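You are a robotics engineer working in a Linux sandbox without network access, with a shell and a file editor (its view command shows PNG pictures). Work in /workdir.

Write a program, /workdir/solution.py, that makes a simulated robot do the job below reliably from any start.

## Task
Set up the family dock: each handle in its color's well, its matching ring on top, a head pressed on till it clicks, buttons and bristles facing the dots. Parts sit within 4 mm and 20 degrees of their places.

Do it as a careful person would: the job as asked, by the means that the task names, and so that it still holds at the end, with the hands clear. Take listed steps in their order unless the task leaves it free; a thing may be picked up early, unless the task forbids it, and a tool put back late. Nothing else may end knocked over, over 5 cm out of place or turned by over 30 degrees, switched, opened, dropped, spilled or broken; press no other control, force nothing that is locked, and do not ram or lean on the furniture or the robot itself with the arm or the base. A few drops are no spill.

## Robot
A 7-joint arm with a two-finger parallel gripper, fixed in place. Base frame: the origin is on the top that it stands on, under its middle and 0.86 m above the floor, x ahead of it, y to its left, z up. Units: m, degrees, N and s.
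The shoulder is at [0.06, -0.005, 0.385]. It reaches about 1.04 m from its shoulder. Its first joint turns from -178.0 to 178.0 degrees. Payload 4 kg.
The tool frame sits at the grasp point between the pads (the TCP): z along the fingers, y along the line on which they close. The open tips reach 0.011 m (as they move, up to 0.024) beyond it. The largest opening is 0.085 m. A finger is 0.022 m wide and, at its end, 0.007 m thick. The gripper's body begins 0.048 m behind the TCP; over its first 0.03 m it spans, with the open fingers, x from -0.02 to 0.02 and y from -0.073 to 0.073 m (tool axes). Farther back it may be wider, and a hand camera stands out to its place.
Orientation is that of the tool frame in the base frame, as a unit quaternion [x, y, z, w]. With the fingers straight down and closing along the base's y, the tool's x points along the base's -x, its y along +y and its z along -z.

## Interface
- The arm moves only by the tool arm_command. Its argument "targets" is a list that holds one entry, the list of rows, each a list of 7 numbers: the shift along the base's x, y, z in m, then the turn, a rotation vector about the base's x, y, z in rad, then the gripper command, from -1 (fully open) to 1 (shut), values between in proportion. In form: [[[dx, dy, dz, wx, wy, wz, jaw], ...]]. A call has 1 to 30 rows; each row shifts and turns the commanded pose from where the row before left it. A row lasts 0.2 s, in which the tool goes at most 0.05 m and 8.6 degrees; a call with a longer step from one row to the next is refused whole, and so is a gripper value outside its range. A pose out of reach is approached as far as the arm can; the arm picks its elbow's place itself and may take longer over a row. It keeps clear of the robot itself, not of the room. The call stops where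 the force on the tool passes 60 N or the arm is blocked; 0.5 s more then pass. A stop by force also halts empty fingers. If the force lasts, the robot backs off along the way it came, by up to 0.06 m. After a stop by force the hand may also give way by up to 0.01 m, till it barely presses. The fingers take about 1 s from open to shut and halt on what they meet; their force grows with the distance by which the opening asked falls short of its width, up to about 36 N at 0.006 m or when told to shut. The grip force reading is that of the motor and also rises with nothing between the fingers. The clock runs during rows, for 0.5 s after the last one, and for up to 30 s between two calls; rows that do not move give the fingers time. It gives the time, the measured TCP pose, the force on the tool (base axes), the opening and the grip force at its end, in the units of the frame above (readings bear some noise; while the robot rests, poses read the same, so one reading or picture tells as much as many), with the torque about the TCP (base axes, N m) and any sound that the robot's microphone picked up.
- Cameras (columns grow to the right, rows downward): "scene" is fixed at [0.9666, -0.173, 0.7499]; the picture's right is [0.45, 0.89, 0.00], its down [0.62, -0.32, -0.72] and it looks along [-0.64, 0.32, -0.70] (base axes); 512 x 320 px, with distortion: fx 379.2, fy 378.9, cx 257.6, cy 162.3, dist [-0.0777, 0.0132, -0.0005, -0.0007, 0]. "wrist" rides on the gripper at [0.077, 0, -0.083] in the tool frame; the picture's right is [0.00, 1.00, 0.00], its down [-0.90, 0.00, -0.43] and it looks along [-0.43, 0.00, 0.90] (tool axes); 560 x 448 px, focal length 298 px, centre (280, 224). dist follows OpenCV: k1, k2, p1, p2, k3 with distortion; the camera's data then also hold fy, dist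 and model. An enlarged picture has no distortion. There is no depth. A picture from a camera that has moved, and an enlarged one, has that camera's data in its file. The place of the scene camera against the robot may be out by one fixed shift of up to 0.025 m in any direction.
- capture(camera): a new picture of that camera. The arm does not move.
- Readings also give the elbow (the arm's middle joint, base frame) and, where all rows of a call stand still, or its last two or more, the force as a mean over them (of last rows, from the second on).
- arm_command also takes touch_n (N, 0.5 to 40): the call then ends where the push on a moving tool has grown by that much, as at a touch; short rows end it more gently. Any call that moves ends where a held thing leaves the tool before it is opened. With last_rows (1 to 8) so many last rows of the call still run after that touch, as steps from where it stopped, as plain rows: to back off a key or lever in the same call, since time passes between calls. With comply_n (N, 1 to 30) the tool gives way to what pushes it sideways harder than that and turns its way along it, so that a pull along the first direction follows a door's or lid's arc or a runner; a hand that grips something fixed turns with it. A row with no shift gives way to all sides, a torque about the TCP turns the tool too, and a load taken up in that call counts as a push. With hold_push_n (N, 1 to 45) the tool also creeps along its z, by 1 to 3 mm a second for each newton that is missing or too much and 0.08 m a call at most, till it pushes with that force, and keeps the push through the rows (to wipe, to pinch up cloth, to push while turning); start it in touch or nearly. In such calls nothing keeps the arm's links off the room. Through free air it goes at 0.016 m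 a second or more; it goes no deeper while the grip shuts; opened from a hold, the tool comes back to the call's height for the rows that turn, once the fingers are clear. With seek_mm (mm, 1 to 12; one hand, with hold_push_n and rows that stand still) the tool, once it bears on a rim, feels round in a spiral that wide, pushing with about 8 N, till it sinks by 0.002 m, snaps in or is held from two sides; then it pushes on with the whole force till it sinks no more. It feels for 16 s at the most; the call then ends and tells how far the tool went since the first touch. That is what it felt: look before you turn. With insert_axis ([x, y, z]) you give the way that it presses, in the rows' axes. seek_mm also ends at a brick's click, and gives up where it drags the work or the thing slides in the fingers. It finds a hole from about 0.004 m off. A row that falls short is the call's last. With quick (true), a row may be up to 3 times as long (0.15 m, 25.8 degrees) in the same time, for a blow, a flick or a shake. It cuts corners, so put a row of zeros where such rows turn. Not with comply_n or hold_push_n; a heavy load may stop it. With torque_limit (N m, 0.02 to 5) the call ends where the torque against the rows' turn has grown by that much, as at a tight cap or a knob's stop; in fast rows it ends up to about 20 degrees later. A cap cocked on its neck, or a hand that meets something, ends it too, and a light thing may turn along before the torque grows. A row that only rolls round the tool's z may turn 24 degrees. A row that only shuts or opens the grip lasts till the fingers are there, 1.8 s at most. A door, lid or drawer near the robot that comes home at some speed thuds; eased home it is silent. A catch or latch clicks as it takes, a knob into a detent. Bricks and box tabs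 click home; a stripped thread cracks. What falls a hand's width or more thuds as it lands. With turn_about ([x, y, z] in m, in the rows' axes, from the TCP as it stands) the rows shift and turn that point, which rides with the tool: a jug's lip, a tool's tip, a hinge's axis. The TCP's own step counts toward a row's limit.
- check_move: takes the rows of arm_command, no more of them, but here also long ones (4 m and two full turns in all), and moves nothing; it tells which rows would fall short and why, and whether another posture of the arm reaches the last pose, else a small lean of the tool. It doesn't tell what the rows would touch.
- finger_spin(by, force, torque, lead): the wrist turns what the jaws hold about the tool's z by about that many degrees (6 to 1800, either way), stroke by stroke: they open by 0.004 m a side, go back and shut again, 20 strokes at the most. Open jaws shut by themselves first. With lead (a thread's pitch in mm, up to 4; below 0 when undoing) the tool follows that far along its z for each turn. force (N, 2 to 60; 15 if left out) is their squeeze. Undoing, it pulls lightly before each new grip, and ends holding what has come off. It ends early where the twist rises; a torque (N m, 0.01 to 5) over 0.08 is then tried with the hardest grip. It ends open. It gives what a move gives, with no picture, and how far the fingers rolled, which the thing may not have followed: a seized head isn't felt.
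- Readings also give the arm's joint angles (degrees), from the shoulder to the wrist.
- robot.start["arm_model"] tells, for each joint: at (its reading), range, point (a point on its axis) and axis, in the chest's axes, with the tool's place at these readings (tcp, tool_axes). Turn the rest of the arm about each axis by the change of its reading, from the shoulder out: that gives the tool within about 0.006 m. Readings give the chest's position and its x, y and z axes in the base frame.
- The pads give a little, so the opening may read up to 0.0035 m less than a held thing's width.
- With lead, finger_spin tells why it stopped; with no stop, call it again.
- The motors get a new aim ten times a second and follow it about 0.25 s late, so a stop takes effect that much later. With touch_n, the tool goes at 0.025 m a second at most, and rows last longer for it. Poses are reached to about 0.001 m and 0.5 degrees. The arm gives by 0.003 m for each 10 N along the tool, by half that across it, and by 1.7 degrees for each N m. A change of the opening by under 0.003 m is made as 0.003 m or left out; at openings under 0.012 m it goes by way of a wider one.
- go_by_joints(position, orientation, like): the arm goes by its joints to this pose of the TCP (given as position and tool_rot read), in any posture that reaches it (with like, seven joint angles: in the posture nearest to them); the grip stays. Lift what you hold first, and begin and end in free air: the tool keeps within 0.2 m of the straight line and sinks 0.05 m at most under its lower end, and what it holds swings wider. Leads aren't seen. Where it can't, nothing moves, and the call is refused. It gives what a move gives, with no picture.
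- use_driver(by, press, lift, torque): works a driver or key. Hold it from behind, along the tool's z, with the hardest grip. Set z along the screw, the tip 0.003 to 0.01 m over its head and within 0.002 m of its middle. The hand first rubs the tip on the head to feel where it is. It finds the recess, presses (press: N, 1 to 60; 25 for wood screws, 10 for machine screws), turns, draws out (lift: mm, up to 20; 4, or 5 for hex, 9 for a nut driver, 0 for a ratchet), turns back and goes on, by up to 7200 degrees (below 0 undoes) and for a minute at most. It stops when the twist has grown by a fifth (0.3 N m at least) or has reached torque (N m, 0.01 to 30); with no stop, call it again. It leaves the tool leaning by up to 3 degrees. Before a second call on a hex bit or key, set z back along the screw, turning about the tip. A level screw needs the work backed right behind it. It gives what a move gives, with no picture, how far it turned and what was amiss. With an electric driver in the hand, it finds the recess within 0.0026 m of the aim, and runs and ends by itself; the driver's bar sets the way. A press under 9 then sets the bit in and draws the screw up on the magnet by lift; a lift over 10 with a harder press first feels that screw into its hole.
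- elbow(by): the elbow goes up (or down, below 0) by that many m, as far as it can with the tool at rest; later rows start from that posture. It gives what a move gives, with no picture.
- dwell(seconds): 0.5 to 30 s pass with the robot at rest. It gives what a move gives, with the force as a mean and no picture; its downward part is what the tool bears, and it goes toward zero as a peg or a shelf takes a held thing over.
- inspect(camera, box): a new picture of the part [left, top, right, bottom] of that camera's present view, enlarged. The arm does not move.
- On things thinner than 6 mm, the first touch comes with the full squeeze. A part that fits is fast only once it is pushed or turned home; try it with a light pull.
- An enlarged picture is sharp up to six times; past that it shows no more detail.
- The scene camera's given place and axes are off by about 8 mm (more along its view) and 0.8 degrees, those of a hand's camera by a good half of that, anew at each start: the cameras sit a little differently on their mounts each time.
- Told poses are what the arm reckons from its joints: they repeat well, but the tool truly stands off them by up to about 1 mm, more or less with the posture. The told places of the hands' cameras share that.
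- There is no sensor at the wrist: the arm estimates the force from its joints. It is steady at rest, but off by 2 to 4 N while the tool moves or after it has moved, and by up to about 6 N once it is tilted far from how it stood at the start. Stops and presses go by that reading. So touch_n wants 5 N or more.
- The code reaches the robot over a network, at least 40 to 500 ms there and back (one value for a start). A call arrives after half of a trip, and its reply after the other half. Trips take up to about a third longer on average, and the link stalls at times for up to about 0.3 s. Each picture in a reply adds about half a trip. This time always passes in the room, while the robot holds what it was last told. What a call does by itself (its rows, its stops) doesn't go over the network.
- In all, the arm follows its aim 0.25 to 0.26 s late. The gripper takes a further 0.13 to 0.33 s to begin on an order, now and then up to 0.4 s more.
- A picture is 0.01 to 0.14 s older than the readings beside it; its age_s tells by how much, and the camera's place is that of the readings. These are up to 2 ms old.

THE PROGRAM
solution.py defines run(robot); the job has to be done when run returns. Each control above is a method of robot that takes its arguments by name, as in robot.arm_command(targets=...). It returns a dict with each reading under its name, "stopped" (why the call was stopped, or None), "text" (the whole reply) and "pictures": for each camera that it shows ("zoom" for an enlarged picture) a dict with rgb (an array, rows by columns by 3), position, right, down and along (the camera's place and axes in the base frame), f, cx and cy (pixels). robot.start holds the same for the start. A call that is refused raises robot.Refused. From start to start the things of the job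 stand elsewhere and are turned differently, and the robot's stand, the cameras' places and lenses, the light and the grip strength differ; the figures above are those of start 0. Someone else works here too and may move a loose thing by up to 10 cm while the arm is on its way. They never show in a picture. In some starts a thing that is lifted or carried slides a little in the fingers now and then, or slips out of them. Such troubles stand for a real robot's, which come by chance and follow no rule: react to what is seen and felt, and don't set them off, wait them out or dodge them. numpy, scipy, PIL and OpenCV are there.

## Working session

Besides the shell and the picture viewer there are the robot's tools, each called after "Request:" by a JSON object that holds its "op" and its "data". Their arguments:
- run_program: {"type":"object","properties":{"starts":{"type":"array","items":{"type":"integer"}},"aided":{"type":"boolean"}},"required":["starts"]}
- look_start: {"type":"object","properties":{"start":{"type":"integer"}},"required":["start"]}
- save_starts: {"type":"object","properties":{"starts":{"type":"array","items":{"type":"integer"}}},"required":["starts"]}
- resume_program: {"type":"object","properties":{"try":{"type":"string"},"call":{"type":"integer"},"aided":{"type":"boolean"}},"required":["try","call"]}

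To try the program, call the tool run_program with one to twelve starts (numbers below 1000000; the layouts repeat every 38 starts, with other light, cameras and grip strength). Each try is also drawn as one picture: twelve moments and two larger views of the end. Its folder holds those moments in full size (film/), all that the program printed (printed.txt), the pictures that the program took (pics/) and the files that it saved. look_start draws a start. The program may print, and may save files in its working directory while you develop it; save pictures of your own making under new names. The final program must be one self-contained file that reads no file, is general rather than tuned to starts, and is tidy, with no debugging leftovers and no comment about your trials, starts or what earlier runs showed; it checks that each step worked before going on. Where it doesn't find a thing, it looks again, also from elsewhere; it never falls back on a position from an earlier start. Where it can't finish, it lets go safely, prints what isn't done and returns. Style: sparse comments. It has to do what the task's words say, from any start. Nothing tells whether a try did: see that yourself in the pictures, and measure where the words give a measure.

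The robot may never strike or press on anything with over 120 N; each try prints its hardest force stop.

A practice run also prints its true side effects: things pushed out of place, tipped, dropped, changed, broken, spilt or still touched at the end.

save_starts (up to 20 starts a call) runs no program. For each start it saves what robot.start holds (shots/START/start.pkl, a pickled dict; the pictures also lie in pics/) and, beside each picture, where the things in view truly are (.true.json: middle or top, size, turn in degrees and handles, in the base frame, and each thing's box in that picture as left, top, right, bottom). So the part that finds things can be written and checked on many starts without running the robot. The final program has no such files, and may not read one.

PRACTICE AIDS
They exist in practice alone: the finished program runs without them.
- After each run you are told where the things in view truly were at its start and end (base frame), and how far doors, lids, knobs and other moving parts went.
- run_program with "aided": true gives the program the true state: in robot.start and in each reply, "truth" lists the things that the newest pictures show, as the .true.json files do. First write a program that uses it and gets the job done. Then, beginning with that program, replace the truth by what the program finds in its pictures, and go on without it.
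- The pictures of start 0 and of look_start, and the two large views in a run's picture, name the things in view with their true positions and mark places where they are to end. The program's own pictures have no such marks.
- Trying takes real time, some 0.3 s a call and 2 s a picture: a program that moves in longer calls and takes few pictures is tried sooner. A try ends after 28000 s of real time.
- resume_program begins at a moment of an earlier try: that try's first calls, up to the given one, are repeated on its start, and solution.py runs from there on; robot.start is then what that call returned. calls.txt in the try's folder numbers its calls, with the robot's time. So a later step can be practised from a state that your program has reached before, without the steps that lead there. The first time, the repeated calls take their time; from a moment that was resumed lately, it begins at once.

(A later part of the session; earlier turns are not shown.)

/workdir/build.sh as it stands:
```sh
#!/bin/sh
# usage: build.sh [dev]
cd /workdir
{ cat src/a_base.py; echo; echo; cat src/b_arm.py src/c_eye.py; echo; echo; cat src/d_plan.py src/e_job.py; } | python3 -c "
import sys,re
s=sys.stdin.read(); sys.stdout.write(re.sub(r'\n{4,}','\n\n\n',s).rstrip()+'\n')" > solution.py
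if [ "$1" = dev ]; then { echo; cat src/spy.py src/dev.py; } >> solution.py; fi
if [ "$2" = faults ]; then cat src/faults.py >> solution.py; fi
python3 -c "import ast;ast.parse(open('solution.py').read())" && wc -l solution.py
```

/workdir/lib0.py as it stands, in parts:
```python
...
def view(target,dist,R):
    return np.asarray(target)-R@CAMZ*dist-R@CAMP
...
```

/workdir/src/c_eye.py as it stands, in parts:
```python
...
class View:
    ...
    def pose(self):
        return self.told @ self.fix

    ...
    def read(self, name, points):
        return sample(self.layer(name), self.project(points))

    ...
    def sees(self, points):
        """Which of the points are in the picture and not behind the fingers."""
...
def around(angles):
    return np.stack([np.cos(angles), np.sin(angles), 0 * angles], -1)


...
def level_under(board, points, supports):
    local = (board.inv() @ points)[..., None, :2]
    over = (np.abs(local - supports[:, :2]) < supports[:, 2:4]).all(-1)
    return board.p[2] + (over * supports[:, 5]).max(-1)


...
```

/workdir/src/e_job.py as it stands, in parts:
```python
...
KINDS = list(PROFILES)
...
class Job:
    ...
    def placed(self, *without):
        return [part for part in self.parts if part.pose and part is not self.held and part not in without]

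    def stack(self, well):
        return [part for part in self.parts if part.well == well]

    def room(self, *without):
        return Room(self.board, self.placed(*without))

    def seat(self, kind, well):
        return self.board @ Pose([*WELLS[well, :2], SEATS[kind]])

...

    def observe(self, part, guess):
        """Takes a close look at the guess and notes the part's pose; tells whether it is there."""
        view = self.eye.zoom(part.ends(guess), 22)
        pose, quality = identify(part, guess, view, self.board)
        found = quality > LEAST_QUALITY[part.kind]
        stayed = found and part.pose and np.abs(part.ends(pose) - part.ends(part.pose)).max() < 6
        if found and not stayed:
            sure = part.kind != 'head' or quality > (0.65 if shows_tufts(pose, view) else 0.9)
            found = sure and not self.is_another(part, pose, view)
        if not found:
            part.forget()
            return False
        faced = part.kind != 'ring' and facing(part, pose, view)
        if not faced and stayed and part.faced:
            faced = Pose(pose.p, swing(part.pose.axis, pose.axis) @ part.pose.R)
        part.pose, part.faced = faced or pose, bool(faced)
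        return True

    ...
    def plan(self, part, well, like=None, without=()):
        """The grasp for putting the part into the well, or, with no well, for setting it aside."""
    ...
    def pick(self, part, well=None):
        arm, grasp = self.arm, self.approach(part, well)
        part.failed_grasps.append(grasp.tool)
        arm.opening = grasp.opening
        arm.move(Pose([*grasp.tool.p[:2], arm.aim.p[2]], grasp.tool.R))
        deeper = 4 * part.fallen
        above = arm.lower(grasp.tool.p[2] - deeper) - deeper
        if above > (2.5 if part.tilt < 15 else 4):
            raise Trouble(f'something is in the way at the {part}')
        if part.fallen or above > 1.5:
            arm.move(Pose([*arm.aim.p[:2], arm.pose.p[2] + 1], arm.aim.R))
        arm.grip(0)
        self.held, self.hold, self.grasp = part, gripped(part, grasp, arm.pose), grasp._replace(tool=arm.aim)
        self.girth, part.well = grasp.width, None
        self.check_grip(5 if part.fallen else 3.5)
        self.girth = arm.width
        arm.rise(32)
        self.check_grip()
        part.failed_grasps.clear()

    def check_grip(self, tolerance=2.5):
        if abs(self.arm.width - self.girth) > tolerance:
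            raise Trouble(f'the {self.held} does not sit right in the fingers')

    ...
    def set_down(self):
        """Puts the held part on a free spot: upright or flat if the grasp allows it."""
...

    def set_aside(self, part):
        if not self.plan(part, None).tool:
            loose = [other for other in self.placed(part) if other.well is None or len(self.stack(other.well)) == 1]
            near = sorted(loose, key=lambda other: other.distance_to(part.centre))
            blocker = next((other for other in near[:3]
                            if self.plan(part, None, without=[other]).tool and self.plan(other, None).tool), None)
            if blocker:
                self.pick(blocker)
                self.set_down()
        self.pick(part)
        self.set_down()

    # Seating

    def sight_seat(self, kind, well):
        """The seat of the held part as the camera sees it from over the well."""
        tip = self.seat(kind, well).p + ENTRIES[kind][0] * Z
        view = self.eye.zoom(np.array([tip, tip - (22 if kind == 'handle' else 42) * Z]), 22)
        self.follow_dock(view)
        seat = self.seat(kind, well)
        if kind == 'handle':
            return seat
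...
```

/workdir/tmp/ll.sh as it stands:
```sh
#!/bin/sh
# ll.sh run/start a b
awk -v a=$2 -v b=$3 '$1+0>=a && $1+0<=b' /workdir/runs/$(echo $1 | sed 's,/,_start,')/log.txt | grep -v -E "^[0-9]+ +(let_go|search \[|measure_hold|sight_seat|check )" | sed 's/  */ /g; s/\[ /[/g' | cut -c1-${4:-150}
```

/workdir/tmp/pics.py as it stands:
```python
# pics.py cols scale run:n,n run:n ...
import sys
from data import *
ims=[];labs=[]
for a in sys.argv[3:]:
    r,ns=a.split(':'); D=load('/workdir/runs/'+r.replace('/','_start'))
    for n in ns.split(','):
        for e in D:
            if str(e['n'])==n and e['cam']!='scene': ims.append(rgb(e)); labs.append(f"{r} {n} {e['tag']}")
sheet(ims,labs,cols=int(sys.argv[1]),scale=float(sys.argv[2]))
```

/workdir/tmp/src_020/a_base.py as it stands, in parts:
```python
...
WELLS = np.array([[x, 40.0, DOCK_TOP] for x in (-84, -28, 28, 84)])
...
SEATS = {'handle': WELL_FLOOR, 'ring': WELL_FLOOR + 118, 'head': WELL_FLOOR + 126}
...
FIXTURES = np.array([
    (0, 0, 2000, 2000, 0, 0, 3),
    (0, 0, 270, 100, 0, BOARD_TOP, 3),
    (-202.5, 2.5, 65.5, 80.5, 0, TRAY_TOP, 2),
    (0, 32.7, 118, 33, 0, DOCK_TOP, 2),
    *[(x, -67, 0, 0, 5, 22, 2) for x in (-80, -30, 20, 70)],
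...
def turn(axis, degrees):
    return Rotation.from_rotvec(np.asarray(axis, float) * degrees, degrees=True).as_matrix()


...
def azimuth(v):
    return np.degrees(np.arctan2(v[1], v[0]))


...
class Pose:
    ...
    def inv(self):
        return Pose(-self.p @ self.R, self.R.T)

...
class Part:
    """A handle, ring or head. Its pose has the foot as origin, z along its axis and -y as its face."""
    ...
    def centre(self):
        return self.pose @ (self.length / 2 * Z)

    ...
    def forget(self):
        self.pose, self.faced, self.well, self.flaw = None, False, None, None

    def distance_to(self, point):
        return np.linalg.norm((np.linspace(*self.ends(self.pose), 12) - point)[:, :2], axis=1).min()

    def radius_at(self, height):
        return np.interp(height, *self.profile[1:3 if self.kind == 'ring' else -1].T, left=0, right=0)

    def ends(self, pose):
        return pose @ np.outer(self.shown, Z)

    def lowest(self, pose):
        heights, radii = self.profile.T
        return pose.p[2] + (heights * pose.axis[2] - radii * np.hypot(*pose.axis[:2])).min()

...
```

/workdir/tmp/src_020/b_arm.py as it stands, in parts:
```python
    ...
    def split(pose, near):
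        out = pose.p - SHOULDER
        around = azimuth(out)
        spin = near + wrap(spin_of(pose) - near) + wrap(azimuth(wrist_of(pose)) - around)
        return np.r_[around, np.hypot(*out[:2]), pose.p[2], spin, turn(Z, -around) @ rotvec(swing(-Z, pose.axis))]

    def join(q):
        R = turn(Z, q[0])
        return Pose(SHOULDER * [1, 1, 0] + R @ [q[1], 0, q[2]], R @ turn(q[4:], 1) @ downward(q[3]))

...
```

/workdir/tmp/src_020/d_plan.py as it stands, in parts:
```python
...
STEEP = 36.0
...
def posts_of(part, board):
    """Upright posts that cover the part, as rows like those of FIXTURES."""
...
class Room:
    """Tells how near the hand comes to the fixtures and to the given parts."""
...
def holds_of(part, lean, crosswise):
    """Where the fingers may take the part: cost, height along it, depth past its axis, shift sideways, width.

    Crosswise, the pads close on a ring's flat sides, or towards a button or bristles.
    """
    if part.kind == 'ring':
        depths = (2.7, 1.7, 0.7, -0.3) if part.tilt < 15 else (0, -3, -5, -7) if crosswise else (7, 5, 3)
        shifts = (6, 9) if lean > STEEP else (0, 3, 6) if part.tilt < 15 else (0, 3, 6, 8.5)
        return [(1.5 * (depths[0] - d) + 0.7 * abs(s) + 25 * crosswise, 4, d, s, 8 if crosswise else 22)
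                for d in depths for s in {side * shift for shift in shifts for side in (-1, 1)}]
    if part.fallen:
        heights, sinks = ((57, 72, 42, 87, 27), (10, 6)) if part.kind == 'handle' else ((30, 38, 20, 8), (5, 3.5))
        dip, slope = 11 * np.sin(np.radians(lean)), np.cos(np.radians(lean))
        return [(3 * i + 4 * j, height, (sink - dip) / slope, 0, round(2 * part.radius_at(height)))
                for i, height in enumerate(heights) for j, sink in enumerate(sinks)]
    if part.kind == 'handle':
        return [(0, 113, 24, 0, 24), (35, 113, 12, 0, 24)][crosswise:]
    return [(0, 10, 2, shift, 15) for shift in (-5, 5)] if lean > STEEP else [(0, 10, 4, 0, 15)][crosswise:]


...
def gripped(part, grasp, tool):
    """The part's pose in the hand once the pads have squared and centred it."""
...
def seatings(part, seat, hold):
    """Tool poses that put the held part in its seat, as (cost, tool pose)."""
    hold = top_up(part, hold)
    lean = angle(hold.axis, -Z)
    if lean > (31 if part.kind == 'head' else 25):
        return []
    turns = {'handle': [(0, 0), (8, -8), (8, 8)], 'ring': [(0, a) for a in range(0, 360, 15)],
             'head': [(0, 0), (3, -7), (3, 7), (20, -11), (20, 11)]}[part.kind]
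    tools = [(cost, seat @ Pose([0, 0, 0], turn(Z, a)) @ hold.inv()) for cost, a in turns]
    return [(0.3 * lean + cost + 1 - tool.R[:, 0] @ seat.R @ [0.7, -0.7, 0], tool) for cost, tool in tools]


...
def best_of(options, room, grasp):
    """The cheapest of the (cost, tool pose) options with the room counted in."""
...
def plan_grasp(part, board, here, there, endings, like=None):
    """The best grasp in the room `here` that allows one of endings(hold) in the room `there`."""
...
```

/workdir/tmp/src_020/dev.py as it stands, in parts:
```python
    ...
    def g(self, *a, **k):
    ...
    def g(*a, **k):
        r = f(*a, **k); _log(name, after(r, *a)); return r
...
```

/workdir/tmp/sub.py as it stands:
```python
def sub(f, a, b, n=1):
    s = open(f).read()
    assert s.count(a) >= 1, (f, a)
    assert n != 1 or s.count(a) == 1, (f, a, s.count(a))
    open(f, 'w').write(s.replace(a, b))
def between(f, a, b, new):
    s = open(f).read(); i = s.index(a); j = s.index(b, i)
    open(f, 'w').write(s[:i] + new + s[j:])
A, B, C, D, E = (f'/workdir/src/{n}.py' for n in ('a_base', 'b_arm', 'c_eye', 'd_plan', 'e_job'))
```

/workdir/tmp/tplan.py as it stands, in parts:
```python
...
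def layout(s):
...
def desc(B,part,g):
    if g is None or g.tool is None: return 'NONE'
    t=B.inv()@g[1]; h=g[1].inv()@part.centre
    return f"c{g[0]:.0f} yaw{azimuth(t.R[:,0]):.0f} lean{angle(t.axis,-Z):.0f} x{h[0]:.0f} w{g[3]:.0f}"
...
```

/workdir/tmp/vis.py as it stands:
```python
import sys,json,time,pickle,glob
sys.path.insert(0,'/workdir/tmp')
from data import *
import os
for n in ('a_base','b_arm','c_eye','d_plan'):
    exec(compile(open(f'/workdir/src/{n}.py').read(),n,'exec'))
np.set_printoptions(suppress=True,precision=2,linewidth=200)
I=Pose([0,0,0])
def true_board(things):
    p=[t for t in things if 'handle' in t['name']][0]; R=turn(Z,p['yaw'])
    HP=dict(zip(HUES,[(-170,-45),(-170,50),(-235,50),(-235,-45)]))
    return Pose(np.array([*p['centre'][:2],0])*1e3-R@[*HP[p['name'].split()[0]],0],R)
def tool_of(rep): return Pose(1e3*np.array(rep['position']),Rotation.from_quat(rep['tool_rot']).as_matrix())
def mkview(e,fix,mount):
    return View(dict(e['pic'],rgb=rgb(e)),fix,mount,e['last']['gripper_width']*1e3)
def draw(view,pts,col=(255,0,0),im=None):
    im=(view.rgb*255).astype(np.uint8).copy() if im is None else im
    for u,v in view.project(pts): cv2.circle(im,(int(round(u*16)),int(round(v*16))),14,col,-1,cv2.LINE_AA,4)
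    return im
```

```bash
cd /workdir/tmp; cat > tmc.py <<'EOF'
# share of dropped parts that the planner can pick up again
import sys
exec(open('/workdir/tmp/tplan.py').read().split("if __name__")[0])
exec(open('/workdir/src/e_job.py').read())
kind,mode,N=sys.argv[1],sys.argv[2],int(sys.argv[3]); rng=np.random.default_rng(1)
LAY={s:layout(s) for s in (0,2,34,10,19)}
def clear(J,p):
    B=J.board; hs=np.linspace(0,p.length,25)
    if p.kind=='ring': pts=B.inv()@p.pose@(11.2*around(np.arange(12)*np.pi/6)+4*Z); rs=np.zeros(12)
    else: pts=B.inv()@p.pose@np.outer(hs,Z); rs=np.maximum(p.radius_at(np.clip(hs,.1,p.length-.1)),(hs>50)*7*(p.kind=='head'))
    low=p.lowest(B.inv()@p.pose)
    posts=[f for f in FIXTURES[1:]]+[x for o in J.placed(p) for x in posts_of(o,B)]
    for x,y,hx,hy,r,top,_ in posts:
        d=np.hypot(np.maximum(abs(pts[:,0]-x)-hx,0),np.maximum(abs(pts[:,1]-y)-hy,0))-r
        if top>low+.5 and ((d<rs+.3)&(pts[:,2]-rs<top)).any(): return False
    return True
bad=[];n=0;costs=[]
while n<N:
    s=rng.choice(list(LAY)); B,parts=LAY[s]; parts=[copy.copy(q) for q in parts[:8]]
    J=Job.__new__(Job); J.board=B; J.held=None; J.parts=parts; k=rng.integers(4)
    if kind=='handle':
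        order=[1,2,3,0]; w=order[k]
        for i in order[:k]: parts[i].pose=J.seat('handle',i); parts[i].well=i
        p=parts[w]; a=(B.inv()@p.pose.p)[:2]
    else:
        for i,q in enumerate(parts[:4]): q.pose=J.seat('handle',i); q.well=i
        w=3-k
        if kind=='head':
            order=[6,7,4,5]
            for j,i in enumerate(order[:k]): parts[i].pose=J.seat('head',3-j); parts[i].well=3-j
            p=parts[order[k]]; a=(B.inv()@p.pose.p)[:2]
        else: p=Part('ring','pink'); parts.append(p); a=rng.uniform([-290,-130],[290,130])
    xy=a+(WELLS[w,:2]-a)*rng.uniform(.1,1)+rng.normal(0,25 if kind!='handle' else 45,2)
    R=B.R@turn(Z,rng.uniform(0,360))
    if mode=='lie': R=R@turn(X,90 if kind!='head' else 87)@turn(Z,rng.uniform(0,360))
    lev=level_under(B,B@np.r_[xy,0],FIXTURES[1:4]); p.pose=Pose(B@np.r_[xy,0]-R[:,2]*p.length/2,R); p.pose=p.pose+(lev-p.lowest(p.pose))*Z
    if not clear(J,p): continue
    if lev>40 and np.linalg.norm(WELLS[:,:2]-xy,axis=1).min()<15: continue
    n+=1; g=J.plan(p,None); ok=bool(g.tool)
    if not ok:
        loose=[o for o in J.placed(p) if o.well is None or len(J.stack(o.well))==1 and kind=='handle']
        ok=any(J.plan(p,None,without=[o]).tool and J.plan(o,None).tool for o in sorted(loose,key=lambda o:o.distance_to(p.centre))[:3])
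    if not ok: bad.append(f'L{s} k{k} xy{xy.round().astype(int).tolist()} z{lev:.0f} a{azimuth(B.R.T@(R[:,2] if mode=="lie" else -R[:,1])):.0f}')
print(kind,mode,'unreachable',len(bad),'of',n); print(' | '.join(bad))
EOF
(python3 tmc.py head up 60 > o1.txt; python3 tmc.py ring up 50 >> o1.txt) & (python3 tmc.py head lie 60 > o2.txt;  python3 tmc.py handle lie 50 >> o2.txt); wait; cat o1.txt o2.txt
```

```text
head up unreachable 15 of 60
L2 k1 xy[91, 18] z44 a-2 | L34 k1 xy[33, 63] z44 a98 | L34 k1 xy[158, 78] z12 a-94 | L10 k1 xy[29, 62] z44 a128 | L0 k1 xy[77, 63] z44 a-10 | L34 k0 xy[63, 34] z44 a101 | L2 k3 xy[-40, 19] z44 a-82 | L10 k1 xy[120, 110] z0 a144 | L0 k1 xy[61, 38] z44 a-153 | L10 k0 xy[128, 72] z12 a32 | L34 k2 xy[95, -10] z12 a117 | L34 k0 xy[71, 60] z44 a149 | L34 k0 xy[109, 58] z44 a47 | L19 k0 xy[73, 75] z12 a39 | L10 k1 xy[100, 78] z12 a82
ring up unreachable 6 of 50
L19 k0 xy[54, 79] z12 a152 | L19 k3 xy[0, 26] z44 a90 | L19 k3 xy[-60, 21] z44 a-145 | L2 k3 xy[-61, 54] z44 a44 | L19 k3 xy[-55, 47] z44 a-23 | L2 k1 xy[-66, 20] z44 a-162
head lie unreachable 10 of 60
L2 k1 xy[133, 29] z12 a90 | L2 k2 xy[86, -15] z12 a-178 | L2 k0 xy[102, 79] z12 a-16 | L2 k3 xy[-25, 14] z44 a173 | L19 k2 xy[3, 13] z44 a-178 | L10 k2 xy[-26, 20] z44 a12 | L19 k3 xy[75, 10] z44 a14 | L34 k2 xy[112, 9] z44 a20 | L0 k1 xy[93, 61] z44 a-15 | L0 k3 xy[-92, 11] z44 a164
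handle lie unreachable 0 of 50
```

```bash
cd /workdir/tmp; python3 - <<'EOF'
s=open('tmc.py').read()
s=s.replace("rng=np.random.default_rng(1)","rng=np.random.default_rng(1); LR='lr' in sys.argv\nif 'top' in sys.argv:\n    _h=holds_of\n    def holds_of(part,lean,crosswise):\n        r=_h(part,lean,crosswise)\n        if part.kind=='head' and not part.fallen: r=r+[(45+abs(sh),62,d,sh,15) for d in (4,) for sh in (0,-6,6)]\n        return r")
s=s.replace("        w=3-k\n","        w=k if LR or kind=='ring' else 3-k\n").replace("J.seat('head',3-j); parts[i].well=3-j","J.seat('head',j if LR else 3-j); parts[i].well=j if LR else 3-j")
s=s[:s.index("    if not ok:\n        loose")]+'''    how=''
    if not ok:
        loose=sorted([o for o in J.placed(p) if o.well is None or len(J.stack(o.well))==1],key=lambda o:o.distance_to(p.centre))
        if any(J.plan(p,None,without=[o]).tool and J.plan(o,None).tool for o in loose[:3]): how='1'
        elif J.plan(p,None,without=loose[:2]).tool and all(J.plan(o,None).tool for o in loose[:2]): how='2'
        else: how='x'
        costs.append(how)
    if how=='x': bad.append(f'L{s} k{k} xy{xy.round().astype(int).tolist()} z{lev:.0f} a{azimuth(B.R.T@(R[:,2] if mode=="lie" else -R[:,1])):.0f}')
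print(sys.argv[1:],dict(collections.Counter(costs)),'of',n); print('   ',' | '.join(bad))
'''
open('tmc.py','w').write(s)
EOF
(python3 tmc.py head up 60 top > o1.txt; python3 tmc.py head up 60 top lr >> o1.txt;  python3 tmc.py ring up 60 >> o1.txt) & (python3 tmc.py head lie 60 > o2.txt;  python3 tmc.py head lie 60 lr >> o2.txt; python3 tmc.py head up 60 lr >> o2.txt); wait; cat o1.txt o2.txt
```

```text
['head', 'up', '60', 'top'] {'x': 1, '1': 4} of 60
    L0 k1 xy[77, 63] z44 a-10
['head', 'up', '60', 'top', 'lr'] {'1': 4} of 60
    
['ring', 'up', '60'] {'1': 7, 'x': 2} of 60
    L10 k3 xy[230, 131] z0 a-125 | L19 k1 xy[243, 129] z0 a-77
['head', 'lie', '60'] {'x': 6, '1': 3, '2': 1} of 60
    L2 k1 xy[133, 29] z12 a90 | L2 k2 xy[86, -15] z12 a-178 | L2 k0 xy[102, 79] z12 a-16 | L2 k3 xy[-25, 14] z44 a173 | L19 k3 xy[75, 10] z44 a14 | L34 k2 xy[112, 9] z44 a20
['head', 'lie', '60', 'lr'] {'1': 9} of 60
    
['head', 'up', '60', 'lr'] {'1': 7, '2': 2, 'x': 6} of 60
    L34 k2 xy[132, -1] z12 a-84 | L10 k1 xy[100, 110] z0 a144 | L19 k0 xy[-90, 75] z12 a39 | L2 k3 xy[135, 5] z12 a82 | L10 k1 xy[63, 78] z12 a82 | L19 k0 xy[14, 83] z12 a-14
```

```bash
cd /workdir/tmp; cat > tp9.py <<'EOF'
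exec(open('/workdir/tmp/tplan.py').read().split("if __name__")[0])
seen=set()
for s in range(38):
    B,parts=layout(s); key=tuple((B.p/10).round())
    if key in seen: continue
    seen.add(key)
    for order in ((3,2,1,0),(0,1,2,3)):
        B,parts=layout(s); parts=parts[:8]; seat=lambda p,i: B@Pose([*WELLS[i][:2],SEATS[p.kind]])
        for i,p in enumerate(parts[:4]): p.pose=seat(p,i)
        oth=lambda p:[q for q in parts if q is not p]; left=sorted(parts[4:],key=lambda p:B.inv()@p.centre@(X-2*Y)); out=[]
        for i in order:
            gs=[(plan_grasp(p,B,Room(B,oth(p)),Room(B,[q for q in oth(p) if q is not parts[i]]),partial(seatings,p,seat(p,i))),p) for p in left]
            g,p=min(gs,key=lambda t:max(t[0][0],25)); left.remove(p)
            t=best_of(seatings(p,seat(p,i),gripped(p,g,g.tool)),Room(B,[q for q in oth(p) if q is not parts[i]]),g)[1]
            out.append(desc(B,p,g)[:-7]+f' hy{azimuth((B.inv()@t@gripped(p,g,g.tool)).R[:,0]):.0f}'); p.pose=seat(p,i)
        print(s,B.p[:2].round(),order[0],' | '.join(out))
EOF
python3 tp9.py
```

```text
0 [480. 195.] 3 c4 yaw-60 lean0 hy0 | c11 yaw-60 lean8 hy7 | c11 yaw-60 lean8 hy7 | c11 yaw-60 lean8 hy7
0 [480. 195.] 0 c4 yaw-60 lean0 hy0 | c12 yaw-120 lean0 hy-7 | c15 yaw-120 lean0 hy-7 | c12 yaw-120 lean8 hy-7
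1 [166. 513.] 3 c4 yaw-60 lean0 hy0 | c18 yaw-120 lean22 x hy-7 | c11 yaw-60 lean8 hy7 | c11 yaw-60 lean8 hy7
1 [166. 513.] 0 c4 yaw-60 lean0 hy0 | c24 yaw-60 lean8  hy7 | c16 yaw-105 lean8 hy-7 | c87 yaw-90 lean30 x hy11
2 [430. 245.] 3 c4 yaw-60 lean0 hy0 | c11 yaw-60 lean8 hy7 | c11 yaw-60 lean8 hy7 | c11 yaw-60 lean8 hy7
2 [430. 245.] 0 c4 yaw-60 lean0 hy0 | c17 yaw-60 lean22 x hy7 | c17 yaw-60 lean22 x hy7 | c16 yaw-105 lean8 hy-7
3 [480. 245.] 3 c4 yaw-60 lean0 hy0 | c18 yaw-120 lean22 x hy-7 | c11 yaw-60 lean8 hy7 | c11 yaw-60 lean8 hy7
3 [480. 245.] 0 c4 yaw-60 lean0 hy0 | c25 yaw-75 lean22 x hy7 | c17 yaw-120 lean8 hy-0 | c12 yaw-120 lean0 hy-7
4 [530. 195.] 3 c4 yaw-60 lean0 hy0 | c18 yaw-120 lean22 x hy-7 | c11 yaw-60 lean8 hy7 | c11 yaw-60 lean8 hy7
4 [530. 195.] 0 c4 yaw-60 lean0 hy0 | c15 yaw-120 lean0 hy-7 | c12 yaw-120 lean8 hy-7 | c87 yaw-90 lean30 x hy11
9 [201. 477.] 3 c4 yaw-60 lean0 hy0 | c18 yaw-120 lean22 x hy-7 | c11 yaw-60 lean8 hy7 | c11 yaw-60 lean8 hy7
9 [201. 477.] 0 c4 yaw-60 lean0 hy0 | c24 yaw-60 lean8  hy7 | c12 yaw-120 lean0 hy-7 | c87 yaw-90 lean30 x hy11
12 [236. 513.] 3 c15 yaw60 lean8 hy-0 | c18 yaw-120 lean22 x hy-7 | c11 yaw-60 lean8 hy7 | c17 yaw-60 lean22  hy7Traceback (most recent call last):
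  File "/workdir/tmp/tp9.py", line 14, in <module>
    t=best_of(seatings(p,seat(p,i),gripped(p,g,g.tool)),Room(B,[q for q in oth(p) if q is not parts[i]]),g)[1]
                                   ~~~~~~~^^^^^^^^^^^^
  File "d_plan", line 122, in gripped
AttributeError: 'NoneType' object has no attribute 'inv'
```

```bash
cd /workdir/tmp; python3 pics.py 3 0.7 021/150:190,191 021/137:264,298 021/199:112,148; ./ll.sh 021/150 186 196 130
```

```text
186 identify white head q0.40 c[-78.3 -13.5 40.8] t86 y78 | true d[248.9 -53.9 9. ] t0 y0
190 identify white head q0.85 c[-93.6 -43. 66.9] t28 y180 | true d[264.1 -24.4 -17. ] t0 y0
190 shows_tufts False
191 identify white head q0.94 c[169.4 -65.4 49.5] t0 y-0 | true d[1.2 -1.9 0.3] t0 y0
191 shows_tufts False
192 identify white head q0.45 c[-52.2 62.7 52.4] t89 y96 | true d[222.6 13.9 -2.6] t0 y0
193 identify white head q0.45 c[-6.4 18.8 65.2] t36 y-118 | true d[176.8 57.9 -15.3] t0 y0
194 identify white head q0.23 c[6.3 -106.9 49.5] t0 y-0 | true d[164.3 39.6 0.3] t0 y0
195 identify white head q0.34 c[-19.7 60.9 86.7] t0 y-0 | true d[190. 15.8 -36.8] t0 y0
```

View /workdir/tmp/m1.png

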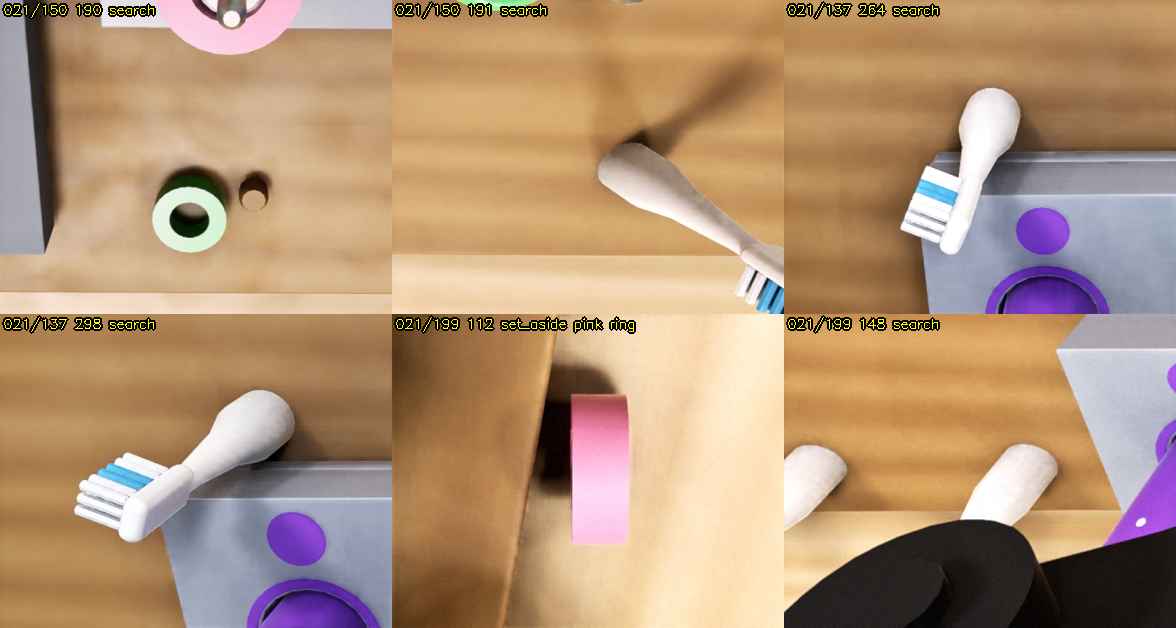

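```bash
cd /workdir; python3 - <<'EOF'
exec(open('/workdir/tmp/sub.py').read())
sub(E,"    def observe(self, part, guess):","    def observe(self, part, guess, again=True):")
sub(E,'''        if found and not stayed:
            sure =''','''        if found and not stayed:
            if again and not view.sees(part.ends(pose)).all():
                return self.observe(part, pose, again=False)
            sure =''')
sub(D,'''    return [(0, 10, 2, shift, 15) for shift in (-5, 5)] if lean > STEEP else [(0, 10, 4, 0, 15)][crosswise:]
''','''    by_foot = [(0, 10, 2, shift, 15) for shift in (-5, 5)] if lean > STEEP else [(0, 10, 4, 0, 15)][crosswise:]
    return by_foot + [(45 + abs(shift), 62, 4, shift, 17) for shift in (0, -6, 6)]
''')
sub(D,'''    if lean > (31 if part.kind == 'head' else 25):
        return []''','''    by_bristles = part.kind == 'head' and hold.p[2] > 50
    if by_bristles or lean > (31 if part.kind == 'head' else 25):
        return []''')
between(E,"    def set_aside(self, part):","\n    # Seating",'''    def blockers(self, part):
        """What has to go first so that the hand gets at the part; a handle takes its ring along."""
        movable = [other for other in self.placed(part)
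                   if other.well is None or (other.kind == 'handle' and len(self.stack(other.well)) < len(KINDS))]
        near = sorted(movable, key=lambda other: other.distance_to(part.centre))
        for group in ([], *([other] for other in near[:3]), near[:2]):
            gone = group + [rider for other in group for rider in self.riders(other)]
            if self.plan(part, None, without=gone).tool and all(self.plan(other, None).tool for other in group):
                return group
        return []

    def set_aside(self, part):
        for each in self.blockers(part) + [part]:
            self.pick(each)
            self.set_down()
''')
sub(E,'''    def room(self, *without):''','''    def riders(self, part):
        return self.stack(part.well)[1:] if part.kind == 'handle' and part.well is not None else []

    def room(self, *without):''')
sub(E,'''        self.girth, part.well = grasp.width, None
        self.check_grip(5 if part.fallen else 3.5)
''','''        for rider in self.riders(part):
            rider.forget()
        self.girth, part.well = grasp.width, None
        self.check_grip({'handle': 5, 'ring': 3.5, 'head': 7}[part.kind])
''')
EOF
grep -n "def advance" -A26 src/e_job.py | head -5; ./build.sh dev; grep -n "^ *2[5-9][0-9]\|^ *249" runs/021_start137/calls.txt | head -5
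```

```text
452:    def advance(self, kind, well):
453-        """Does the next thing that gets a part of that kind into the well."""
454-        seated = [part for part in self.stack(well) if part.kind == kind]
455-        fitting = seated or [part for part in self.parts if part.kind == kind and part.well is None
456-                             and part.colour in ('white', self.colours[well])]
1776 solution.py
249:249 417.9 s arm_command
250:250 418.9 s arm_command
251:251 420.5 s arm_command
252:252 421.7 s arm_command
253:253 423.7 s arm_command
```

```bash
cd /workdir; ./build.sh dev faults
```

```text
1804 solution.py
```

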